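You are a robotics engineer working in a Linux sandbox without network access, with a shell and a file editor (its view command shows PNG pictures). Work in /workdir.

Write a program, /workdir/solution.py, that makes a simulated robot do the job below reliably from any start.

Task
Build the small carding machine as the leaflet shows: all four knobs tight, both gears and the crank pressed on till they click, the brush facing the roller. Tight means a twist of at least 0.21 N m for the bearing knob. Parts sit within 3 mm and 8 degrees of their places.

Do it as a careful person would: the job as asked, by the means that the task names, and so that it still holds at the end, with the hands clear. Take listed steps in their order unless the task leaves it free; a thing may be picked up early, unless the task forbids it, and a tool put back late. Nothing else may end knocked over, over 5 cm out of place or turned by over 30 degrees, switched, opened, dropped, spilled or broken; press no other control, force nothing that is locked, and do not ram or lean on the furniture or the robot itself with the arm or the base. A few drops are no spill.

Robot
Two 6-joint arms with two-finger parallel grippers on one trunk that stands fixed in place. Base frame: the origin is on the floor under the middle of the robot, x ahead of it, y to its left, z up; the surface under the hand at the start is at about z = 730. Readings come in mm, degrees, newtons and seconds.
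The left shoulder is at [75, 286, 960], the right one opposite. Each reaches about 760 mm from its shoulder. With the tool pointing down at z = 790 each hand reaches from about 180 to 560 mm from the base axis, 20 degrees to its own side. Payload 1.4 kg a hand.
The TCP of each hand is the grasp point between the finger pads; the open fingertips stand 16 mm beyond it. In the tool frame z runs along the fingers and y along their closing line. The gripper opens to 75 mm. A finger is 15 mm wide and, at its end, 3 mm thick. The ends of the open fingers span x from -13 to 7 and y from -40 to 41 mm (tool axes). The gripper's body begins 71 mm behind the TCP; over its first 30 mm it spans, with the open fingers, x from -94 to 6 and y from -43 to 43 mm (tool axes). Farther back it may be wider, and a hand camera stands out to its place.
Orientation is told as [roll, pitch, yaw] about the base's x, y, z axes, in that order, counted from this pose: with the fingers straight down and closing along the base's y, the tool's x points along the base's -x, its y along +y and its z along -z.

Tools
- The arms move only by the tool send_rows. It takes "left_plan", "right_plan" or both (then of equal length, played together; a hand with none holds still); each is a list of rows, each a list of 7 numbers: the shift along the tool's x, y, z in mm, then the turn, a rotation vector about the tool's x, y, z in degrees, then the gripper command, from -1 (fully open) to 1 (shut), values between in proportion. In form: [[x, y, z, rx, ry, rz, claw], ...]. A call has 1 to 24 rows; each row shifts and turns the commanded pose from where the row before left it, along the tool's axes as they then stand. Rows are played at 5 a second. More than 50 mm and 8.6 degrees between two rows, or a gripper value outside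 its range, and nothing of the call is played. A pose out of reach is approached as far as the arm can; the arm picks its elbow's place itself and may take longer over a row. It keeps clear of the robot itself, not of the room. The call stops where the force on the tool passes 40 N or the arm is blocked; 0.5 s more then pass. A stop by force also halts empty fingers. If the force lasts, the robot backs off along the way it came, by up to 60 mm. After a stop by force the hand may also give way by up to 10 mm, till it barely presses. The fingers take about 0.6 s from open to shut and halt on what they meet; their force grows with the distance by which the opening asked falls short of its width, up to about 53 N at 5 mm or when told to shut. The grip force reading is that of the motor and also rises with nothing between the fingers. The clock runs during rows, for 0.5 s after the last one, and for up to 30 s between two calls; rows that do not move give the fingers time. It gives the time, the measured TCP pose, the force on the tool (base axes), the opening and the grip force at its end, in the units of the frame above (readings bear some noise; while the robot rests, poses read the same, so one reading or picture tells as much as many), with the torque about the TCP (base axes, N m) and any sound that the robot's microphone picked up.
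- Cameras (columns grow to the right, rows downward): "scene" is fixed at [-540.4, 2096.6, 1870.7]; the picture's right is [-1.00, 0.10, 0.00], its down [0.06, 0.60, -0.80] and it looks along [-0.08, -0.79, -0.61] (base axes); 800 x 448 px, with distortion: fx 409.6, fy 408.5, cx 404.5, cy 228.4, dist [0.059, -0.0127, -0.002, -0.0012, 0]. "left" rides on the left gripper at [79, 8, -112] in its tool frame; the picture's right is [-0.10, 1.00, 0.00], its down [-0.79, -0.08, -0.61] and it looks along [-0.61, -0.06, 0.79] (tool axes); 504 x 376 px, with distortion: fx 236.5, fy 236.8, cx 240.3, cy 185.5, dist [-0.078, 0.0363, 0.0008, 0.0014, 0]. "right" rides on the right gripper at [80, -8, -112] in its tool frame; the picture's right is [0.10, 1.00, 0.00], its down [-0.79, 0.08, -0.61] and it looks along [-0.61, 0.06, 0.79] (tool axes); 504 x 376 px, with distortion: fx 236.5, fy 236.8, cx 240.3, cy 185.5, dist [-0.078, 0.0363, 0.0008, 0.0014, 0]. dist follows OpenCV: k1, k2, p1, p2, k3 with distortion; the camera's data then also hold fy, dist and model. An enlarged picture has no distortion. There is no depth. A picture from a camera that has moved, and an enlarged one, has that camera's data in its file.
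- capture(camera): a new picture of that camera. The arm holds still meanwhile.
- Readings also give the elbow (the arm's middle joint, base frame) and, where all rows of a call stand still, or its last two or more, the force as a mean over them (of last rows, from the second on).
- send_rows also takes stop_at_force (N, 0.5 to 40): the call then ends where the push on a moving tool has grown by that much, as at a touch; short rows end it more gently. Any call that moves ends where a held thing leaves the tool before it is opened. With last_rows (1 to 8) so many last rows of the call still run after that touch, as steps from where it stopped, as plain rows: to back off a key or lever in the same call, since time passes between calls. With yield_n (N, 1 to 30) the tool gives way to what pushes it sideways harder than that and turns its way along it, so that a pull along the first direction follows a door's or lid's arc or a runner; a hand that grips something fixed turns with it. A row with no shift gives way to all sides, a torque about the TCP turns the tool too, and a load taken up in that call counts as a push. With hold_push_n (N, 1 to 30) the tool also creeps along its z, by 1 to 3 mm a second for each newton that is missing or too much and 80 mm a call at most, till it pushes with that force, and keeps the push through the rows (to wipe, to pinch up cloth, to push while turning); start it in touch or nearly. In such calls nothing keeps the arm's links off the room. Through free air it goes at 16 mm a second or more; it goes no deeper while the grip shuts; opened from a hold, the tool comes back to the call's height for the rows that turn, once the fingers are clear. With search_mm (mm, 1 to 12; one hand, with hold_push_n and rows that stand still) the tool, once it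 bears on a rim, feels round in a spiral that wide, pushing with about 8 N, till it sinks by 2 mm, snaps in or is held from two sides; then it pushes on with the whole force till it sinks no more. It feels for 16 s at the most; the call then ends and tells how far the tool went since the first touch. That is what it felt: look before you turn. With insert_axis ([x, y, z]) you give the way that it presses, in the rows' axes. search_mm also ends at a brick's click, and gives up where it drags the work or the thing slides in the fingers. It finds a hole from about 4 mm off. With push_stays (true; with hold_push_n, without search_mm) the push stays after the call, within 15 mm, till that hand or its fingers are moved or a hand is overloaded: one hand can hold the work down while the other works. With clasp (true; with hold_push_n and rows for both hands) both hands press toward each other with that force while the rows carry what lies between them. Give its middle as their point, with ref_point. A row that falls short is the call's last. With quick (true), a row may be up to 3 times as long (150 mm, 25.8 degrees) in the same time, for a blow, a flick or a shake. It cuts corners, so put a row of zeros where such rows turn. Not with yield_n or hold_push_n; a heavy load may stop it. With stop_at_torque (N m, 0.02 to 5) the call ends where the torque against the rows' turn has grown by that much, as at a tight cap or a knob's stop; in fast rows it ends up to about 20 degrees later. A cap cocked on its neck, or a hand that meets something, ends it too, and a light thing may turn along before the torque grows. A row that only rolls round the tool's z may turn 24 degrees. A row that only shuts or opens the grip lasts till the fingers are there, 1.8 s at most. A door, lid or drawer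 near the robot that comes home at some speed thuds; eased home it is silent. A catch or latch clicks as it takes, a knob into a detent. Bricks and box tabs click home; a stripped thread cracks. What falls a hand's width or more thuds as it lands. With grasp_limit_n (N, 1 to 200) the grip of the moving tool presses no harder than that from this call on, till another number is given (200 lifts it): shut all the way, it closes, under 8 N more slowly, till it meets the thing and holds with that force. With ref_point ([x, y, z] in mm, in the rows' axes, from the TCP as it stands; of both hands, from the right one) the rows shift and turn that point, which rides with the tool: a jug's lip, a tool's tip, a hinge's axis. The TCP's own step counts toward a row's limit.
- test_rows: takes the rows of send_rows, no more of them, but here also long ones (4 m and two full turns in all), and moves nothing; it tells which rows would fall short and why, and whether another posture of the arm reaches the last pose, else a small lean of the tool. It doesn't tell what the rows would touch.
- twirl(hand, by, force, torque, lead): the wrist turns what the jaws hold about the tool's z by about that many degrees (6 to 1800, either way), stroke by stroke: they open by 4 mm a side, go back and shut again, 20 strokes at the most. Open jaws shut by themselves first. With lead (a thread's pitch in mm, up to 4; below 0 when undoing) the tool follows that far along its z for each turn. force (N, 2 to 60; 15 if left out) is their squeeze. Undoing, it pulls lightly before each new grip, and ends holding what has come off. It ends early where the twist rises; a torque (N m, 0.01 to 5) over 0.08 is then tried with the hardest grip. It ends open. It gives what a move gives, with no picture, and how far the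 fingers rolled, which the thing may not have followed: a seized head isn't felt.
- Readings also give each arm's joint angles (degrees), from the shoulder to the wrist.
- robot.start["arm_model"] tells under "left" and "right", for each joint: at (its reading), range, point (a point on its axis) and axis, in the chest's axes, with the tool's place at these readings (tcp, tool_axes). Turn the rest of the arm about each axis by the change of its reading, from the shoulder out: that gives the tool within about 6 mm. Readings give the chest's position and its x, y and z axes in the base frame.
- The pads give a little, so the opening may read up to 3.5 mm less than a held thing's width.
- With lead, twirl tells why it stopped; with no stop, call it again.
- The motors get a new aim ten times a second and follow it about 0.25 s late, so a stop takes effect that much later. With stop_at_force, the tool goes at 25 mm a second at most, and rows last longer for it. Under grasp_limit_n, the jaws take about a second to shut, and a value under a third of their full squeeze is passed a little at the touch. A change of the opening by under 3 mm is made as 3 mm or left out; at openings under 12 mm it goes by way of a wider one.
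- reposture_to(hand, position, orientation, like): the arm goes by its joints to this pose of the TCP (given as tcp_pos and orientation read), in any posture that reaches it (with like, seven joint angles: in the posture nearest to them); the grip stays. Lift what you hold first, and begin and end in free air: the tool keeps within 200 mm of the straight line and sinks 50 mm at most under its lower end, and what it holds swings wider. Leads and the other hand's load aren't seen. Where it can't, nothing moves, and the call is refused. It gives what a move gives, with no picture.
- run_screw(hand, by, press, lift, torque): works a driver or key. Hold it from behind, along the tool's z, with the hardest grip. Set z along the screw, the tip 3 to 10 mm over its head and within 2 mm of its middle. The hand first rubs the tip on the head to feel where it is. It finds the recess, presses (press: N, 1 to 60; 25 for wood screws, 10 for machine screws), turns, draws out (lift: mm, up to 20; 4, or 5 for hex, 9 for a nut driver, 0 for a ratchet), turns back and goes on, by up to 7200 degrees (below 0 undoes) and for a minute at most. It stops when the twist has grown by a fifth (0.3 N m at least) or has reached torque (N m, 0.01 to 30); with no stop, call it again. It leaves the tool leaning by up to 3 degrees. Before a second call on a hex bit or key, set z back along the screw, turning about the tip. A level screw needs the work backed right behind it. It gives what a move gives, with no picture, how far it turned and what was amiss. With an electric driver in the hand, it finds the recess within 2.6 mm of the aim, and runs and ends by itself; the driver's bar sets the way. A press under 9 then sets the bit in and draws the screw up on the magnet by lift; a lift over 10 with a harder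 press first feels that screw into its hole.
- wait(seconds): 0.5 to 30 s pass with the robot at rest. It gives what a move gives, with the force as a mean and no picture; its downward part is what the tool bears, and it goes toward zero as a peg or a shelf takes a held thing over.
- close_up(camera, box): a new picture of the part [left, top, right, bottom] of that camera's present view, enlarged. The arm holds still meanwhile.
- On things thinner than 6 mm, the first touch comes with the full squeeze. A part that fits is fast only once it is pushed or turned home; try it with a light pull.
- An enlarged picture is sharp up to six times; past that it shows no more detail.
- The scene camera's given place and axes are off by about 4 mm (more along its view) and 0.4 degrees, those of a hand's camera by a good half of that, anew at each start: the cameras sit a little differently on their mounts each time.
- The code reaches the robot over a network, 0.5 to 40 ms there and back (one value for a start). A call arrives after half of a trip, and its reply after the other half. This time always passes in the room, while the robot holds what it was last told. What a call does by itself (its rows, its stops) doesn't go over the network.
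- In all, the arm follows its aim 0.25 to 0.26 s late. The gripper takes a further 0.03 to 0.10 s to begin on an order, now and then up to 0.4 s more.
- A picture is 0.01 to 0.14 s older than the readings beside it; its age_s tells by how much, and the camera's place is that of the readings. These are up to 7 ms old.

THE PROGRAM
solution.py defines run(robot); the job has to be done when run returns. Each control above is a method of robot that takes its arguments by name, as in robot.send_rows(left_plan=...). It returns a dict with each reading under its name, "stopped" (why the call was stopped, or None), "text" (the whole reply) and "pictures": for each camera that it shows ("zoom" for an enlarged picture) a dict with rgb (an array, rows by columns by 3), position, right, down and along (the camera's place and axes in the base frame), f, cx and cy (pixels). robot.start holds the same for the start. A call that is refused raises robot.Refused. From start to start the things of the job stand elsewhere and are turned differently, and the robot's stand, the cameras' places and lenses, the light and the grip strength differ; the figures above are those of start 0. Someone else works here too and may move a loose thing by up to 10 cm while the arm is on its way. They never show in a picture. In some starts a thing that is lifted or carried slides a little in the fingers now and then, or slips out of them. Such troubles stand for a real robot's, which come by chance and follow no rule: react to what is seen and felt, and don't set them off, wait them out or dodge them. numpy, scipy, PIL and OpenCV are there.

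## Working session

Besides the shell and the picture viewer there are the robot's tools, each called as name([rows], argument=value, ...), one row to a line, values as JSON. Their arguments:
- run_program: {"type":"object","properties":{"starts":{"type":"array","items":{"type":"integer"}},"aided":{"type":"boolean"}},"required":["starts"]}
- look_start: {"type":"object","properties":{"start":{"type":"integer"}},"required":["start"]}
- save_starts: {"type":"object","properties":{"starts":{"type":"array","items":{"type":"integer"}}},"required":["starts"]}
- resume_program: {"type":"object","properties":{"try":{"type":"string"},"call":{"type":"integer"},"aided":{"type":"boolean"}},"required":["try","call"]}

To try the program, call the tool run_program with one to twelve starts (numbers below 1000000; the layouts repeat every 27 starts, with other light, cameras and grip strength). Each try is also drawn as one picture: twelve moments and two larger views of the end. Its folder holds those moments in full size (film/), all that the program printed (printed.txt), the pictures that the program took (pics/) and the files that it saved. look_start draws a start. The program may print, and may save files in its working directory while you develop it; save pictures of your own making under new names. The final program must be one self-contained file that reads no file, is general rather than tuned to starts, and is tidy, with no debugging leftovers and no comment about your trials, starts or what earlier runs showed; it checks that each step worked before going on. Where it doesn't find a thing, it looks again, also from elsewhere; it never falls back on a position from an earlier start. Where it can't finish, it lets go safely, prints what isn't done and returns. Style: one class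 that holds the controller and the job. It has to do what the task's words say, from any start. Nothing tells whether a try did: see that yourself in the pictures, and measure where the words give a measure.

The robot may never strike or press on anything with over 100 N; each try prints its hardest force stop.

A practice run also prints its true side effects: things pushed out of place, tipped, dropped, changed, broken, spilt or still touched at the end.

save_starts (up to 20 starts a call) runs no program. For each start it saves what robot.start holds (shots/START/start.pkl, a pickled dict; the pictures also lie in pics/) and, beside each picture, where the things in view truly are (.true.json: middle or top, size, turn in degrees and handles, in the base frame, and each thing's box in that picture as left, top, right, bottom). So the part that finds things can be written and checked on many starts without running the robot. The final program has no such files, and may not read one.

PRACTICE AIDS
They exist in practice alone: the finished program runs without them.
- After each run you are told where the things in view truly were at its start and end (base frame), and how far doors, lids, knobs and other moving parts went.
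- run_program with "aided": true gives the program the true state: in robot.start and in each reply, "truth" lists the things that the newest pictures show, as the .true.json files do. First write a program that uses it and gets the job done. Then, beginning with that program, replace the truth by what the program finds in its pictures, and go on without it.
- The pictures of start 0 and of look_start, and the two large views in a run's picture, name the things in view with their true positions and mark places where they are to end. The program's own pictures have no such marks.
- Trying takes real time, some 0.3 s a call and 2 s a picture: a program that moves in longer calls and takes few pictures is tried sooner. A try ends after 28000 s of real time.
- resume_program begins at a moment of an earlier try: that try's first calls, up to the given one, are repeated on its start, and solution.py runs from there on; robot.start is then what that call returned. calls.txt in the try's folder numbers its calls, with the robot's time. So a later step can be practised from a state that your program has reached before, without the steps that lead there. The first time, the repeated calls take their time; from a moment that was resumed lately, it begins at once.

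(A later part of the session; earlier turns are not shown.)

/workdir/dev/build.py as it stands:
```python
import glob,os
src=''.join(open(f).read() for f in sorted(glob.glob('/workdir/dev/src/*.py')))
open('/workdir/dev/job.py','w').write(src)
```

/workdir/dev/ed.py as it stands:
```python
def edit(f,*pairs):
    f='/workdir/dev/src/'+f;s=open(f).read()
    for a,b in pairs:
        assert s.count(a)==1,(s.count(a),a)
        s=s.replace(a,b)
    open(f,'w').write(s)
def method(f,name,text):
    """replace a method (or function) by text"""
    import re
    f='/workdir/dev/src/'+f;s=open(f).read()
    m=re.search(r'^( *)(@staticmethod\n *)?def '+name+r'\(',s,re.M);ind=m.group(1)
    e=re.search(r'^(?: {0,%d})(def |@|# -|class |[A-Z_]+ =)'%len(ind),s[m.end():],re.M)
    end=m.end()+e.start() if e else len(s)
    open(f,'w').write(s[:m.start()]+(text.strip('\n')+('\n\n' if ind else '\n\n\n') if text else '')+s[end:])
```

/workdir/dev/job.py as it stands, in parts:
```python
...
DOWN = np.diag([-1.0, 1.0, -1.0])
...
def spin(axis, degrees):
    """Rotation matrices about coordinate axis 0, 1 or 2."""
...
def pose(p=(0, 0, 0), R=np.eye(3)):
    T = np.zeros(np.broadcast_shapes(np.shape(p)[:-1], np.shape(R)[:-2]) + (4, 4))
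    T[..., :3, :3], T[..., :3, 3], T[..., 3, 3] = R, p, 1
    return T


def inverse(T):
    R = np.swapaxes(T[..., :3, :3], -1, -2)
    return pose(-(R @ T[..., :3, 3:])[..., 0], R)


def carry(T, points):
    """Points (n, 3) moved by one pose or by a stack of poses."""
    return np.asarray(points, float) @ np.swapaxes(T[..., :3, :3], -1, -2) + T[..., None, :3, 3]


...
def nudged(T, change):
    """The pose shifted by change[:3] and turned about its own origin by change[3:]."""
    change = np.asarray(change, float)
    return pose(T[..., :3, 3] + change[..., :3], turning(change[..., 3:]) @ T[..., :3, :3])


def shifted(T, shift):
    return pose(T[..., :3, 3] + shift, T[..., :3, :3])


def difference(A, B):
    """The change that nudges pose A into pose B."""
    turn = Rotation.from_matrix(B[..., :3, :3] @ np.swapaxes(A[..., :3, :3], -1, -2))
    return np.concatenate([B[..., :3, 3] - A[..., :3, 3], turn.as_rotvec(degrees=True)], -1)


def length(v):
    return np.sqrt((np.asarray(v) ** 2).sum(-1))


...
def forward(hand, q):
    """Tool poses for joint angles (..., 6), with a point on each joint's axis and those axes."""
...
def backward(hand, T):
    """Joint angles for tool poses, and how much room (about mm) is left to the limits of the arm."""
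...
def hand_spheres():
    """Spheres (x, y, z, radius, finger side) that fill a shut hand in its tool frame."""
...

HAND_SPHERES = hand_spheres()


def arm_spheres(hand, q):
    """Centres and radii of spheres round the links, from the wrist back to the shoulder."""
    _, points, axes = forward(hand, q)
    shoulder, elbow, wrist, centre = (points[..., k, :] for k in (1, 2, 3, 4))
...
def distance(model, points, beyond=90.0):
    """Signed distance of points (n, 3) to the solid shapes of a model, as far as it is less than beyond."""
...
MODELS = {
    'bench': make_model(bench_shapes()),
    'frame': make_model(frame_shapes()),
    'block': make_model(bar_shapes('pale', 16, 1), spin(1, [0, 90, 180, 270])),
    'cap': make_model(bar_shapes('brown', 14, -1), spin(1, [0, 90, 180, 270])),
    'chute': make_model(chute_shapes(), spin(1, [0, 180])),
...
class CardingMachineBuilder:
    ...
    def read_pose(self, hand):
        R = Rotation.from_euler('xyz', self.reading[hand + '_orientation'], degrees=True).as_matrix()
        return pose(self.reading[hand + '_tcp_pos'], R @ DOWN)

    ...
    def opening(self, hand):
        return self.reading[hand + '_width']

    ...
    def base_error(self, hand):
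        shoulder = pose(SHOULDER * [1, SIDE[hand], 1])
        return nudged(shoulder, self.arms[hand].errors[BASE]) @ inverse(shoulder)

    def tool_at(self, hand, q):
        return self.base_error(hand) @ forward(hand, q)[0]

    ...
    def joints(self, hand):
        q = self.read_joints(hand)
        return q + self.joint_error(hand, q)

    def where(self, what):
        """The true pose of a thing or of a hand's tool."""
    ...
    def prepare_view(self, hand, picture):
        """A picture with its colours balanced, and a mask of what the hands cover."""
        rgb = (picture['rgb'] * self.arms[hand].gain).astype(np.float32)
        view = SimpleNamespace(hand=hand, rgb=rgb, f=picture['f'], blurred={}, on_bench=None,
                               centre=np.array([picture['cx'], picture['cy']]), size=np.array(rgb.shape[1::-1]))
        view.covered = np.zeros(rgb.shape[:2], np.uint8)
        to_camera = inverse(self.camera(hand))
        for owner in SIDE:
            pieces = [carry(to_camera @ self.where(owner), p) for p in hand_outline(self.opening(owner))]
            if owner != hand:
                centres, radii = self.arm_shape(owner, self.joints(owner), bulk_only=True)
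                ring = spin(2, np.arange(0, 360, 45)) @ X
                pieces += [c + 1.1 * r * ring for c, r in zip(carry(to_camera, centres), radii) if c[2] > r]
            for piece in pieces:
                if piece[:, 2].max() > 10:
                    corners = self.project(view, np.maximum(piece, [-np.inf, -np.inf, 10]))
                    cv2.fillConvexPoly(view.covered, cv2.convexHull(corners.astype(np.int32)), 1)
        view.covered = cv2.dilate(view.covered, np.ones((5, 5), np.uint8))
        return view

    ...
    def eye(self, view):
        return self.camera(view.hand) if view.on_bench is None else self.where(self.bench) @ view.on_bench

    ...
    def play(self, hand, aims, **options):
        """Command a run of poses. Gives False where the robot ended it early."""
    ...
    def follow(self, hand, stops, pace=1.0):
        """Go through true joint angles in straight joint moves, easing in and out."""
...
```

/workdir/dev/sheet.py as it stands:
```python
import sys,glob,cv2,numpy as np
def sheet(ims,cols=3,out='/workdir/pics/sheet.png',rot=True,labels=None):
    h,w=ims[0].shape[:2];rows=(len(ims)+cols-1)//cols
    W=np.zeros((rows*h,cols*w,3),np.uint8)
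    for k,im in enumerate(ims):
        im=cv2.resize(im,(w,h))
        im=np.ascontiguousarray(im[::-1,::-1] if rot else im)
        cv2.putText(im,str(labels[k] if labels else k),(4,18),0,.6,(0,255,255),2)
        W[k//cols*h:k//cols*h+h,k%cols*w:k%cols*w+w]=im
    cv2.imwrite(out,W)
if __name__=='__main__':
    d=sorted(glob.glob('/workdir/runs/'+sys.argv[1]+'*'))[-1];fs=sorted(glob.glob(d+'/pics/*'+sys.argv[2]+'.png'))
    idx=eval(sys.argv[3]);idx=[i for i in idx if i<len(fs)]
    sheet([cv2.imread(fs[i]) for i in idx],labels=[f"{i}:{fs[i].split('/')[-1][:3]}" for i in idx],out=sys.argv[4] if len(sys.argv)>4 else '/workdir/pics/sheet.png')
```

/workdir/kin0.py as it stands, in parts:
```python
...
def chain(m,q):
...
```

View /workdir/runs/019_start20/s.png

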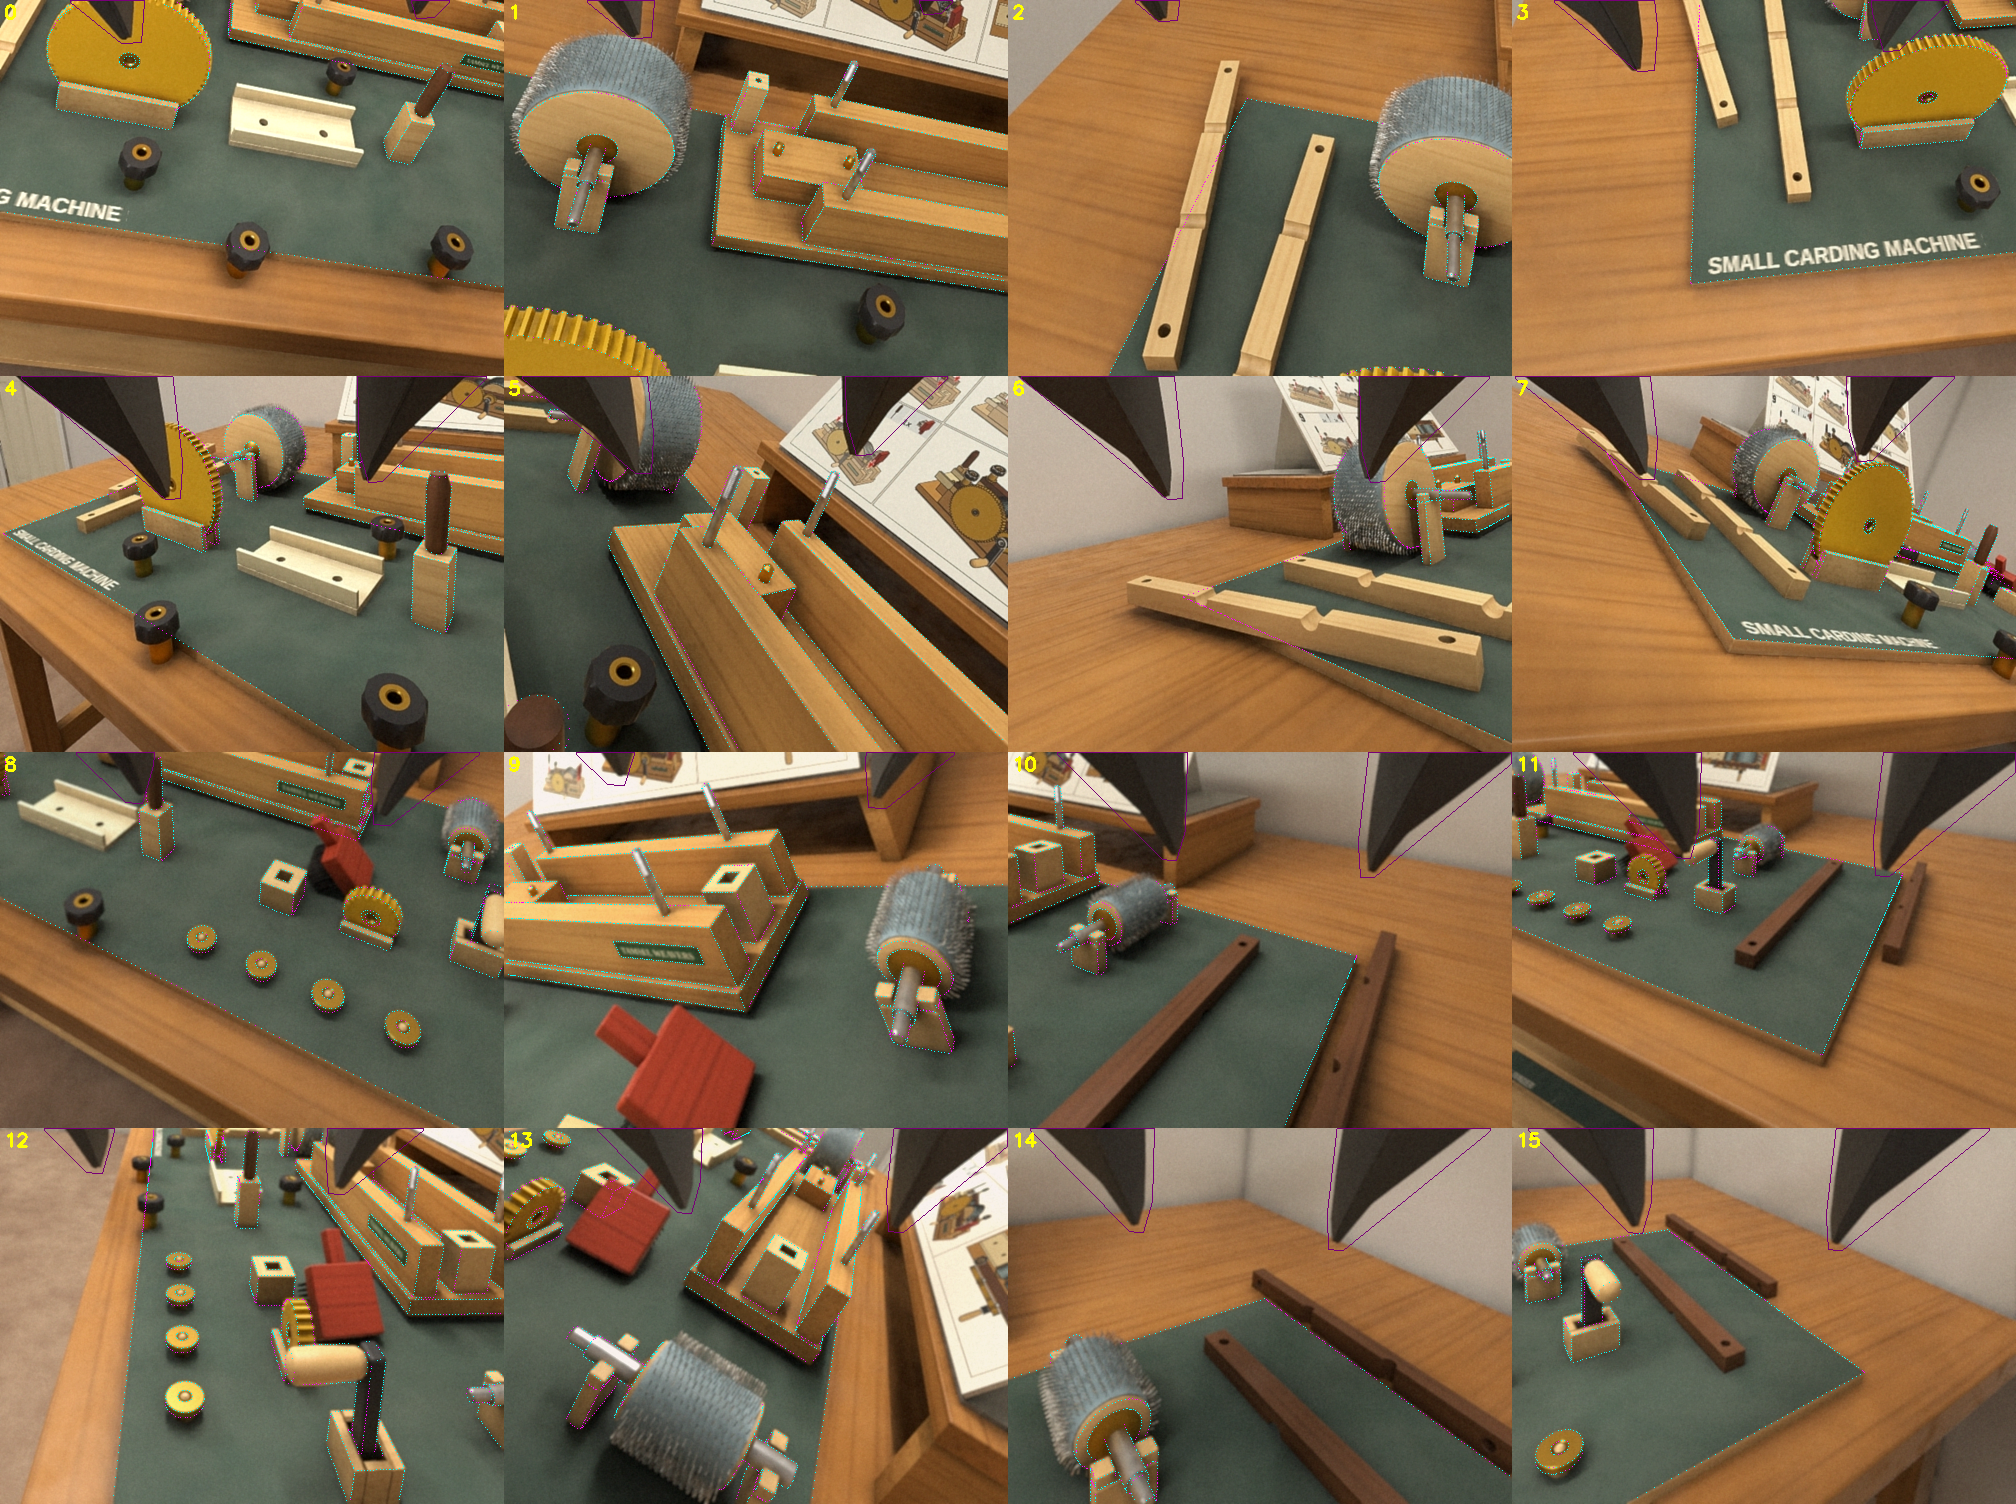

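View /workdir/pics/leaf.png

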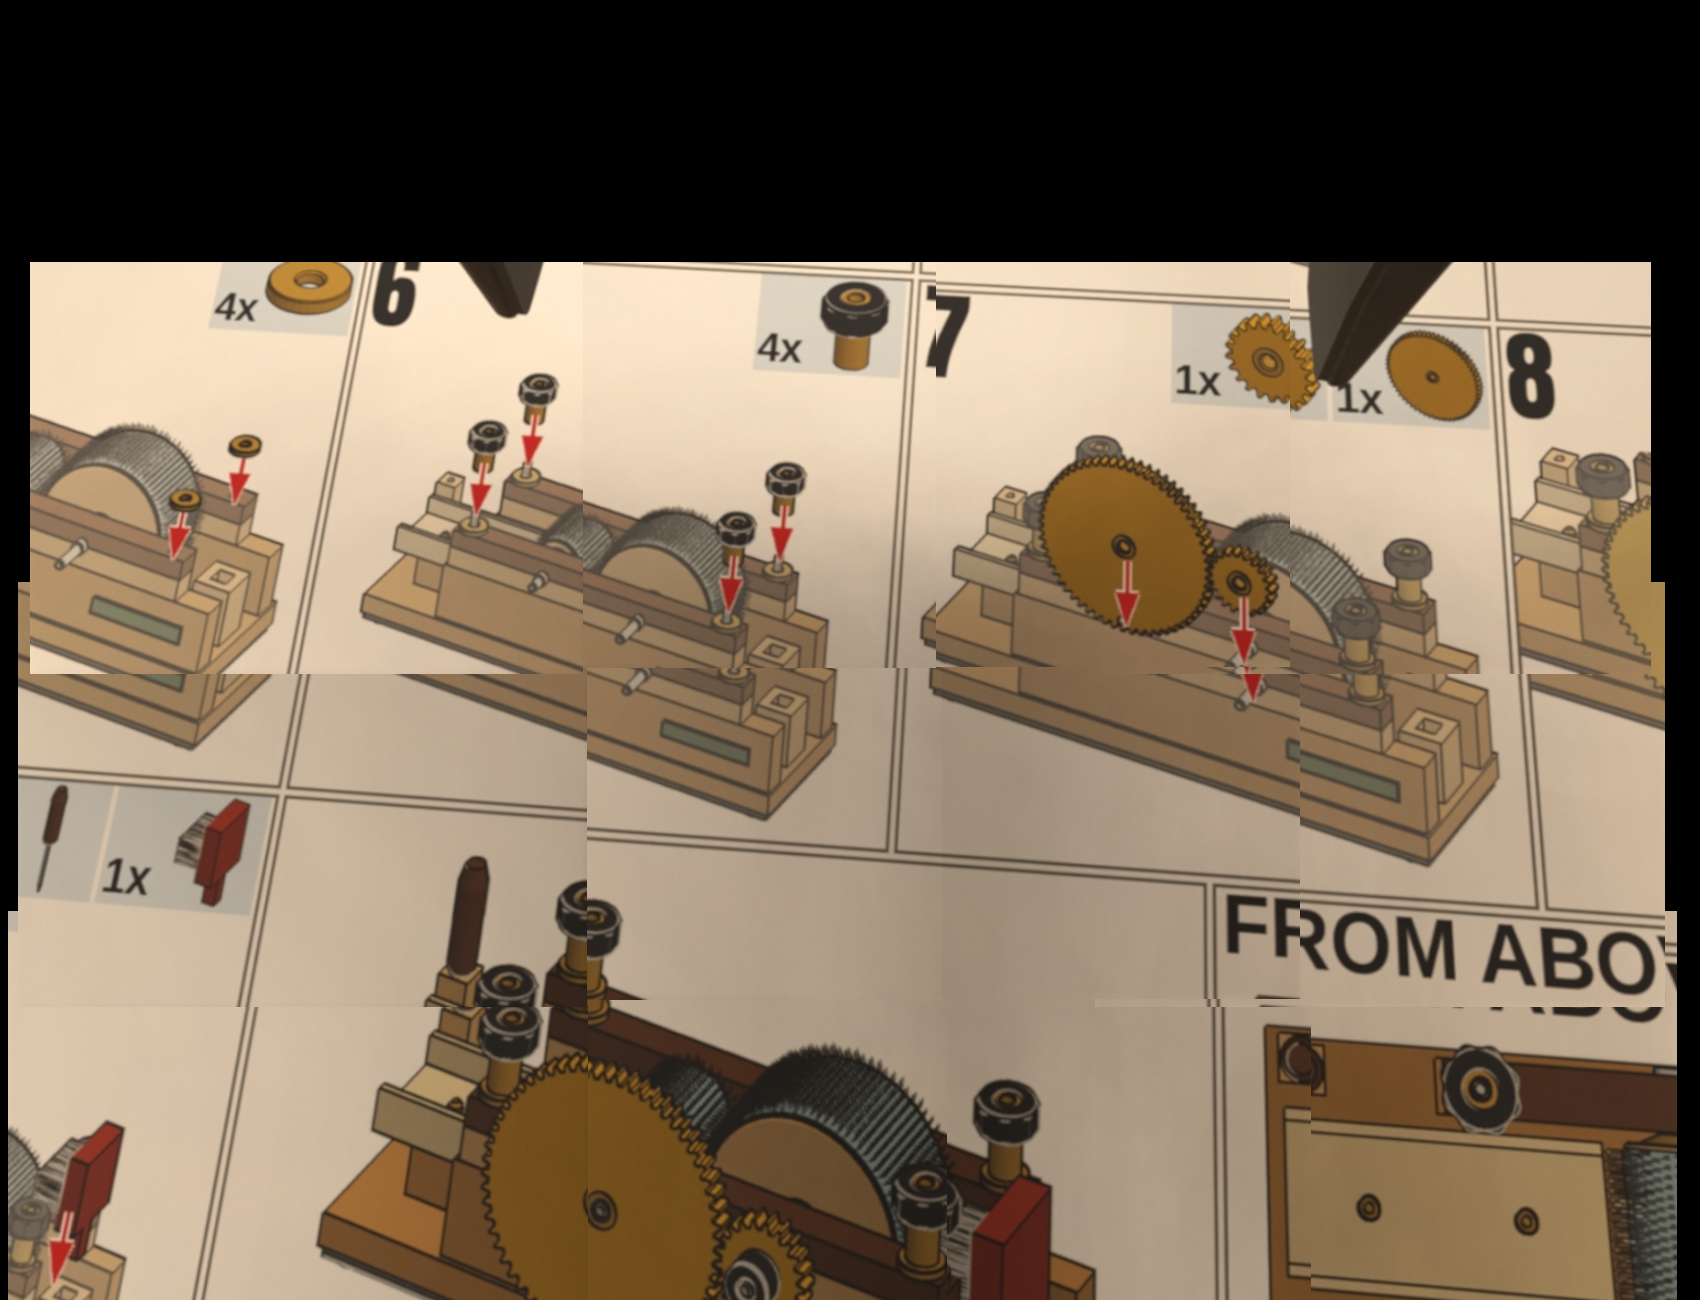

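```bash
cd /workdir; cat runs/019_start22/calls.txt | head -30; cat dev/feas2.py | head -80
```

```text
1 0.0 s close_up
2 0.1 s close_up
3 4.4 s send_rows
4 6.6 s send_rows
5 9.4 s send_rows
6 9.4 s close_up
7 12.3 s send_rows
8 12.3 s close_up
9 14.7 s send_rows
10 14.7 s close_up
11 16.6 s send_rows
12 16.6 s close_up
13 19.7 s send_rows
14 19.7 s close_up
15 22.2 s send_rows
16 22.2 s close_up
17 27.7 s send_rows
18 27.7 s close_up
19 30.6 s send_rows
20 30.6 s close_up
21 33.8 s send_rows
22 35.8 s send_rows
23 35.8 s close_up
24 37.8 s send_rows
25 37.8 s close_up
26 39.8 s send_rows
27 39.8 s close_up
28 41.6 s send_rows
29 41.6 s close_up
30 44.5 s send_rows
from feas import *
import feas,sys
def rectpts(x0,x1,y0,y1): return np.array([[x,y] for x in np.linspace(x0,x1,4) for y in np.linspace(y0,y1,6)])
OB=np.vstack([rectpts(474,496,-36,-14),rectpts(470,500,-158,-128),rectpts(473,497,-251,-210),rectpts(486,512,-327,-293),rectpts(463,487,165,267),rectpts(590,676,175,280),rectpts(590,676,-317,-268),rectpts(399,421,-281,-109),np.c_[np.full(30,740),np.linspace(-250,190,30)]])
PK=rectpts(474,496,-36,-14)
def free(c,yaw,gear):
    L=(OB-c)@rz(yaw)[:2,:2];d=np.maximum(np.abs(L[:,0])-52,np.abs(L[:,1]-17.5)-167.5)
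    if d.min()<7: return False
    L=(PK-c)@rz(yaw)[:2,:2]
    return not gear or (L[:,0].max()<-86)
def bar2(x,z,smax,cross):
    s,t,f=grid(np.arange(-smax,smax+1,20),np.arange(-30,49,6),[90,-90]);R=ry(-cross)@RZ(f)@RY(-t)@DOWN
    return R,np.c_[x+0*s,s,z+0*s]-12*R[:,:,2],[np.zeros(3),np.array([0,0,112-z+18])]
feas.OPS.update(FR=roundop(40,-108,128,54),FL=roundop(40,108,128,54),barF=bar2(40,90,80,0))
del feas.OPS['LR'],feas.OPS['barN']
for dx,dy in [(-100,0),(-100,150),(-50,50),(-50,200),(0,0),(0,100),(0,200),(50,0),(50,150)]:
    for gear in (1,0):
        B=[]
        for yaw in range(-20,46,5):
            for my in range(-50,61,10):
                for mx in range(-90,1,5):
                    if free(np.array([635+mx,-45+my]),yaw,gear):
                        e=evalf(dx,dy,mx,my,yaw);B.append((min(e.values()),mx,my,yaw,{k:int(v) for k,v in e.items()}));break
        B.sort(key=lambda b:-b[0]);print(dx,dy,gear,B[0][1:])
```

```bash
cd /workdir; cat > solution.py <<'EOF'
import sys;sys.path.insert(0,'/workdir/dev')
from dbg import *
def run(robot):
    b=CardingMachineBuilder(robot);log=open('log.txt','w');rng=np.random.default_rng(1)
    h='left';arm=b.arms[h]
    for P in [pose([450,120,930],spin(2,60)@DOWN),pose([560,100,930],spin(2,-20)@spin(1,-35)@DOWN)]:
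      b.follow(h,[backward(h,P)[0]])
      for mode in 'acdef':
        E=[]
        for trial in range(5):
            G=nudged(P,rng.normal(size=6)*[2,2,2,.5,.5,.5]);qg=backward(h,G)[0]
            up=backward(h,shifted(G,5*Z))[0]-qg;sg=np.where(up<0,-1,1)
            sag=np.zeros(6);e=[]
            for it in range(5):
                if mode=='a': off=np.zeros((1,6))
                if mode=='c': off=np.outer([.5,-.4,.3,-.22,.15,-.1,.05,0],sg)
                if mode=='d': off=np.outer([1,1,.6,.3,.1,0],sg*np.maximum(np.abs(up),.7))
                if mode=='e': off=np.outer([1,1,0],sg*np.maximum(np.abs(up),.8))
                if mode=='f': off=np.outer([.6,.6,-.45,-.45,.3,.3,-.2,-.2,.1,.1,0],sg)
                b.play(h,forward(h,qg+sag+off)[0])
                d=difference(b.read_pose(h),G);e.append([length(d[:2]),abs(d[2]),length(d[3:])])
                sag+=(qg-backward(h,b.read_pose(h))[0])*(1 if it==0 else .8)
            b.play(h,forward(h,backward(h,shifted(G,-np.array([[1],[2],[3.]])*Z))[0]+sag-(qg-backward(h,b.read_pose(h))[0])*.8)[0])
            d=difference(b.read_pose(h),shifted(G,-3*Z));e.append([length(d[:2]),abs(d[2]),length(d[3:])])
            E.append(e)
        E=np.array(E);print(mode,'xy',np.sqrt((E[...,0]**2).mean(0)),'z',np.sqrt((E[...,1]**2).mean(0)),'rot',np.sqrt((E[...,2]**2).mean(0)),'sag',sag,file=log,flush=True)
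EOF
```

```text
(no output)
```

run_program(starts=[22,11])

```text
start 22: the program ran to its end; ended at 483 s after 302 calls; force stops 0; side effects: none; picture: runs/020_start22/film.png
truly, at the start (base frame, mm): feed chute middle [314.0, 145.0, 749.0], turned -2.0 degrees; bearing block middle [395.0, 378.0, 747.0], turned 0.0 degrees; bearing cap middle [395.0, -338.0, 746.0], turned 0.0 degrees; brass washer middle [260.0, -70.0, 749.0], turned -90.0 degrees; brass washer middle [260.0, -120.0, 749.0], turned -90.0 degrees; bearing block middle [374.0, 474.0, 744.0], turned 171.0 degrees; bearing cap middle [395.0, -386.0, 746.0], turned 0.0 degrees; brass washer middle [260.0, -170.0, 749.0], turned -90.0 degrees; brass washer middle [260.0, -220.0, 749.0], turned -90.0 degrees; large carding roller middle [467.0, 277.0, 798.0], turned -90.0 degrees; small carding roller middle [474.0, -243.0, 768.0], turned -90.0 degrees; packer brush middle [335.0, -93.0, 777.0], turned -90.0 degrees; batt pick middle [335.0, 25.0, 793.0], turned -90.0 degrees; bearing knob middle [264.0, 246.0, 755.0], turned -121.0 degrees; bearing knob middle [353.0, -23.0, 755.0], turned 92.0 degrees; bearing knob middle [210.0, -129.0, 746.0], turned 163.0 degrees
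truly, at the end (base frame, mm): feed chute middle [314.0, 145.0, 749.0], turned -2.0 degrees; bearing block middle [395.0, 378.0, 747.0], turned 0.0 degrees; bearing cap middle [395.0, -338.0, 746.0], turned 0.0 degrees; brass washer middle [260.0, -70.0, 749.0], turned -90.0 degrees; brass washer middle [260.0, -120.0, 749.0], turned -90.0 degrees; bearing block middle [374.0, 474.0, 744.0], turned 171.0 degrees; bearing cap middle [395.0, -386.0, 746.0], turned 0.0 degrees; brass washer middle [260.0, -170.0, 749.0], turned -90.0 degrees; brass washer middle [260.0, -220.0, 749.0], turned -90.0 degrees; large carding roller middle [467.0, 277.0, 798.0], turned -90.0 degrees; small carding roller middle [474.0, -243.0, 768.0], turned -90.0 degrees; packer brush middle [335.0, -93.0, 777.0], turned -90.0 degrees; batt pick middle [335.0, 25.0, 793.0], turned -90.0 degrees; bearing knob middle [264.0, 246.0, 755.0], turned -121.0 degrees; bearing knob middle [353.0, -23.0, 755.0], turned 92.0 degrees; bearing knob middle [210.0, -129.0, 746.0], turned 163.0 degrees

start 11: the program ran to its end; ended at 487 s after 302 calls; force stops 0; side effects: none; picture: runs/020_start11/film.png
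truly, at the start (base frame, mm): feed chute middle [335.0, 75.0, 749.0], turned -90.0 degrees; bearing block middle [395.0, 328.0, 747.0], turned 0.0 degrees; bearing cap middle [395.0, -388.0, 746.0], turned 0.0 degrees; brass washer middle [260.0, -120.0, 749.0], turned -90.0 degrees; brass washer middle [260.0, -170.0, 749.0], turned -90.0 degrees; bearing block middle [395.0, 376.0, 747.0], turned 0.0 degrees; bearing cap middle [418.0, -428.0, 746.0], turned -4.0 degrees; brass washer middle [260.0, -220.0, 749.0], turned -90.0 degrees; brass washer middle [260.0, -270.0, 749.0], turned -90.0 degrees; large carding roller middle [467.0, 228.0, 798.0], turned -90.0 degrees; small carding roller middle [474.0, -292.0, 768.0], turned -90.0 degrees; packer brush middle [336.0, -145.0, 773.0], turned 89.0 degrees; batt pick middle [335.0, -25.0, 793.0], turned -90.0 degrees; bearing knob middle [217.0, 115.0, 746.0], turned -77.0 degrees; bearing knob middle [265.0, 251.0, 755.0], turned -97.0 degrees; bearing knob middle [364.0, 188.0, 755.0], turned 150.0 degrees
truly, at the end (base frame, mm): feed chute middle [335.0, 75.0, 749.0], turned -90.0 degrees; bearing block middle [395.0, 328.0, 747.0], turned 0.0 degrees; bearing cap middle [395.0, -388.0, 746.0], turned 0.0 degrees; brass washer middle [260.0, -120.0, 749.0], turned -90.0 degrees; brass washer middle [260.0, -170.0, 749.0], turned -90.0 degrees; bearing block middle [395.0, 376.0, 747.0], turned 0.0 degrees; bearing cap middle [418.0, -428.0, 746.0], turned -4.0 degrees; brass washer middle [260.0, -220.0, 749.0], turned -90.0 degrees; brass washer middle [260.0, -270.0, 749.0], turned -90.0 degrees; large carding roller middle [467.0, 228.0, 798.0], turned -90.0 degrees; small carding roller middle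 [474.0, -292.0, 768.0], turned -90.0 degrees; packer brush middle [336.0, -145.0, 773.0], turned 89.0 degrees; batt pick middle [335.0, -25.0, 793.0], turned -90.0 degrees; bearing knob middle [217.0, 115.0, 746.0], turned -77.0 degrees; bearing knob middle [265.0, 251.0, 755.0], turned -97.0 degrees; bearing knob middle [364.0, 188.0, 755.0], turned 150.0 degrees
```

```bash
cd /workdir; cat runs/020*/log.txt
```

```text
a xy [1.09 1.07 0.75 0.67 0.67 0.97] z [1.83 0.82 1.4  1.4  1.01 1.46] rot [0.49 0.43 0.31 0.28 0.24 0.28] sag [ 0.11  0.06 -0.29  0.02  0.24  0.11]
c xy [1.02 0.72 1.11 0.77 0.79 0.74] z [1.04 1.45 1.22 0.72 1.   1.18] rot [0.23 0.22 0.24 0.21 0.24 0.25] sag [-0.09  0.08 -0.08 -0.19  0.    0.04]
d xy [1.65 1.01 0.65 0.69 0.7  0.66] z [1.49 1.21 0.88 0.96 1.46 1.41] rot [0.37 0.27 0.32 0.21 0.32 0.34] sag [-0.19 -0.53  1.1  -0.98 -0.25  0.06]
e xy [1.42 1.22 0.68 1.36 0.73 1.17] z [1.46 1.42 1.4  0.73 0.84 1.61] rot [0.37 0.38 0.3  0.28 0.29 0.2 ] sag [-0.1  -0.42  0.77 -0.6  -0.05 -0.06]
f xy [0.71 0.76 0.92 0.81 0.45 0.78] z [2.11 1.24 0.62 0.99 1.56 1.72] rot [0.25 0.27 0.23 0.32 0.26 0.29] sag [-0.01 -0.2   0.39 -0.28  0.12  0.12]
a xy [1.3  0.87 0.9  1.   0.79 1.2 ] z [2.8  0.98 1.49 1.05 1.03 0.64] rot [0.42 0.34 0.31 0.22 0.31 0.34] sag [-0.04 -0.28  0.19 -0.05 -0.07  0.18]
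c xy [1.17 0.64 0.99 1.1  0.86 0.69] z [1.61 1.57 1.1  2.51 1.47 2.94] rot [0.23 0.24 0.12 0.25 0.21 0.25] sag [ 0.13  0.5  -0.58  0.19  0.07  0.29]
d xy [1.56 1.22 1.03 0.72 0.76 0.92] z [3.56 2.12 0.68 1.67 0.8  1.55] rot [0.48 0.36 0.31 0.22 0.26 0.25] sag [-0.12  0.56 -0.58  0.4  -0.23 -0.12]
e xy [1.99 0.91 1.03 1.04 0.91 1.34] z [4.72 1.82 1.84 1.21 2.12 2.69] rot [0.6  0.36 0.44 0.26 0.29 0.26] sag [-0.2   0.67 -0.55  0.39 -0.04  0.1 ]
f xy [1.26 1.03 0.61 1.09 1.04 1.11] z [1.83 1.76 1.1  1.45 0.7  1.61] rot [0.22 0.26 0.26 0.32 0.34 0.35] sag [-0.01  0.44  0.   -0.04  0.14 -0.21]
a xy [1.12 0.43 0.41 0.51 0.88 0.78] z [2.46 0.94 1.33 1.63 1.14 0.99] rot [0.37 0.21 0.23 0.22 0.31 0.24] sag [ 0.26 -0.35 -0.22  0.33  0.13  0.29]
c xy [0.94 0.99 0.49 0.78 0.3  0.61] z [1.7  1.23 1.7  1.08 0.7  1.66] rot [0.28 0.23 0.23 0.21 0.19 0.28] sag [-0.07  0.41 -0.42 -0.02  0.03  0.14]
d xy [1.84 0.59 0.89 0.73 0.6  0.5 ] z [0.94 1.59 1.23 1.34 0.91 1.81] rot [0.43 0.19 0.27 0.34 0.3  0.33] sag [-0.24 -0.01  0.2  -0.47 -0.21  0.02]
e xy [1.9  0.9  0.46 0.54 0.73 0.65] z [1.17 0.91 1.02 0.82 1.01 1.52] rot [0.5  0.34 0.26 0.23 0.22 0.25] sag [-0.07 -0.02 -0.2  -0.01  0.05 -0.09]
f xy [1.04 0.48 0.65 0.56 0.9  0.84] z [1.13 0.98 0.7  1.01 0.65 1.82] rot [0.25 0.23 0.31 0.27 0.27 0.25] sag [ 0.18  0.21 -0.17 -0.01 -0.    0.3 ]
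a xy [1.25 1.16 0.95 0.76 0.7  0.86] z [2.55 1.08 2.32 1.09 1.71 3.36] rot [0.5  0.35 0.34 0.4  0.29 0.34] sag [ 0.11  0.57 -1.11  0.5   0.54  0.31]
c xy [1.81 0.72 0.56 0.72 0.92 0.55] z [1.26 0.7  0.84 1.87 1.28 1.21] rot [0.34 0.21 0.21 0.25 0.16 0.16] sag [ 0.36  0.65 -0.94  0.57  0.49  0.35]
d xy [2.31 0.69 0.81 0.59 0.84 0.86] z [2.32 1.54 0.79 0.95 1.01 1.27] rot [0.48 0.34 0.26 0.22 0.31 0.27] sag [ 0.08  1.28 -1.71  0.96  0.23  0.11]
e xy [2.78 0.68 0.65 0.44 0.95 0.96] z [2.6  1.5  0.98 1.08 1.92 1.3 ] rot [0.44 0.44 0.35 0.25 0.3  0.29] sag [-0.03  1.35 -1.93  0.94  0.17  0.13]
f xy [3.35 0.72 0.47 0.87 1.06 0.87] z [0.63 1.19 1.4  0.78 1.56 1.77] rot [0.4  0.28 0.27 0.31 0.23 0.24] sag [ 0.12  1.32 -2.22  1.17  0.31  0.24]
```

```bash
cd /workdir/dev; cat > src/c_kit2.py <<'EOF'

# ---------------------------------------------------------------- grips and seats

SPARE = 12  # by so much the fingers stand wider than the part before and after a grip


def pinch(spot, axis, width, depths, cost=0.0, both_ways=False):
    """Grips that close along a coordinate axis on a spot, from all round; depth is the spot's z in the tool."""
    square = np.roll(np.eye(3), axis - 1, 0)
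    return [(pose(spot, square @ spin(1, pitch) @ spin(2, roll)) @ pose(-depth * Z), width, cost + 0.3 * (depth - depths[0]))
            for pitch in range(0, 360, 10) for roll in (0, 180)[:1 + both_ways] for depth in depths]


def make_grips(kind, turns, *pinches):
    """All grips on a part. Those that differ only by one of the part's own symmetries form a family."""
    model = MODELS[kind]
    tool, width, cost = map(np.array, zip(*itertools.chain(*pinches)))
    centres = carry(tool, hand_centres(width + 5))
    gap = distance(model, centres.reshape(-1, 3)).reshape(len(tool), -1) - HAND_SPHERES[:, 3]
    fits, count = np.flatnonzero(gap.min(1) > 1), len(turns)
    return SimpleNamespace(tool=(turns[:, None] @ tool[fits]).reshape(-1, 4, 4), width=np.tile(width[fits], count),
                           cost=np.tile(cost[fits], count), turns=turns)


def symmetries(axis, step, flip=None):
    """Turns about an axis, and also upside down about the point flip."""
    turns = pose(R=spin(axis, np.arange(0, 360, step)))
    if flip is None:
        return turns
    return np.concatenate([turns, turns @ pose(flip, spin((axis + 1) % 3, 180)) @ inverse(pose(flip))])


def bar_grips(kind, height):
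    places = [(0, 0, 18), (25, 0, 18), (55, 0, 18), (80, 0, 18), (0, 2, height), (65, 2, height), (88, 2, height)]
    return make_grips(kind, symmetries(2, 180), *[pinch((0, y, 0), axis, width, (11.5, 15), (y / 45) ** 2, True)
                                                  for y, axis, width in places])


def roller_grips(kind, radii, tip):
    return make_grips(kind, symmetries(0, 20), *[pinch((0, 0, r), 0, 54, (8,), 0, True) for r in radii],
                      pinch((tip, 0, 0), 1, 7, (8,), 6))


GRIPS = {
    'block': bar_grips('block', 16),
    'cap': bar_grips('cap', 14),
    'chute': make_grips('chute', symmetries(2, 180), *[pinch((0, y, 13), 0, 52, (10,), y / 40, True) for y in (0, 22, 44)],
                        *[pinch((24, y, 15), 0, 4, (12,), 3, True) for y in (-25, 0, 25)]),
    'small roller': roller_grips('small roller', (13.5, 16), -60),
    'large roller': roller_grips('large roller', (16, 28, 38), -66),
    'washer': make_grips('washer', symmetries(2, 20, 2 * Z), pinch((0, 0, 2), 1, 21.8, (11, 13, 15))),
    'knob': make_grips('knob', symmetries(2, 15), pinch((0, 0, 27), 1, 28, (8, 12)), pinch((0, 0, 9), 1, 14.6, (10,), 4)),
    'large gear': make_grips('large gear', symmetries(0, 20, 0 * Z), pinch((0, 0, 36), 0, 10, (8,)), pinch((0, 0, 48), 0, 10, (8,), 1)),
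    'small gear': make_grips('small gear', symmetries(0, 20, 0 * Z), pinch((0, 0, 0), 1, 43, (10, 13)), pinch((0, 0, 15), 0, 10, (10,))),
    'crank': make_grips('crank', symmetries(0, 360), pinch((0, 0, 0), 1, 23, (11,), 0, True), pinch((-1, 0, 32), 1, 13.4, (10,), 0, True),
                        pinch((-1, 0, 32), 0, 7.5, (8,), 1, True), pinch((-25, 0, 55.5), 1, 16.4, (8,), 3, True)),
    'pick': make_grips('pick', symmetries(2, 15), pinch((0, 0, 36), 1, 14.2, (6, 11)), pinch((0, 0, 16), 1, 14.2, (6, 11), 1)),
    'brush': make_grips('brush', symmetries(2, 360), *[pinch((0, 0, z), 0, 48, (8, 12), 0, True) for z in (14, 38)],
                        *[pinch((x, 0, 42), 1, 15.7, (10,), 2, True) for x in (-14, 0, 14)],
                        *[pinch((0, 0, -14), axis, 10.6, (10,), 3, True) for axis in (0, 1)]),
}
EOF
python3 - <<'EOF'
import sys;sys.path.insert(0,'/workdir/dev')
from ed import *
edit('a_geometry.py',("HAND_SPHERES = hand_spheres()\n",'''HAND_SPHERES = hand_spheres()


def hand_centres(opening):
    return HAND_SPHERES[:, :3] + np.multiply.outer(opening, HAND_SPHERES[:, 4:] * Y / 2)
'''))
method('g_motion.py','arm_shape','''
    def arm_shape(self, hand, q, opening=None):
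        """Centres (..., n, 3) and radii of spheres that fill a hand and its arm."""
        local = hand_centres(self.opening(hand) if opening is None else opening)
        links, radii = arm_spheres(hand, q)
        centres = np.concatenate([carry(self.tool_at(hand, q), local), carry(self.base_error(hand), links)], -2)
        return centres, np.r_[HAND_SPHERES[:, 3], radii]
''')
edit('e_vision.py',("self.arm_shape(owner, self.joints(owner), bulk_only=True)","self.arm_shape(owner, self.joints(owner))"),
 ("zip(carry(to_camera, centres), radii) if c[2] > r]","zip(carry(to_camera, centres), radii) if c[2] > r > 10]"))
EOF
ls src; python3 build.py; python3 -c "
import time;t=time.time()
from job import *
print(time.time()-t)
for k,g in GRIPS.items(): print(k,len(g.tool),len(g.turns))
print(len(HAND_SPHERES),np.roll(np.eye(3), -1, 0))
"
```

```text
a_geometry.py
b_shapes.py
c_kit.py
c_kit2.py
d_state.py
e_vision.py
f_finding.py
g_motion.py
0.5772714614868164
block 1340 2
cap 1356 2
chute 552 2
small roller 1278 18
large roller 2844 18
washer 3888 36
knob 2184 24
large gear 1584 36
small gear 3888 36
crank 202 1
pick 3288 24
brush 460 1
77 [[0. 1. 0.]
 [0. 0. 1.]
 [1. 0. 0.]]
```

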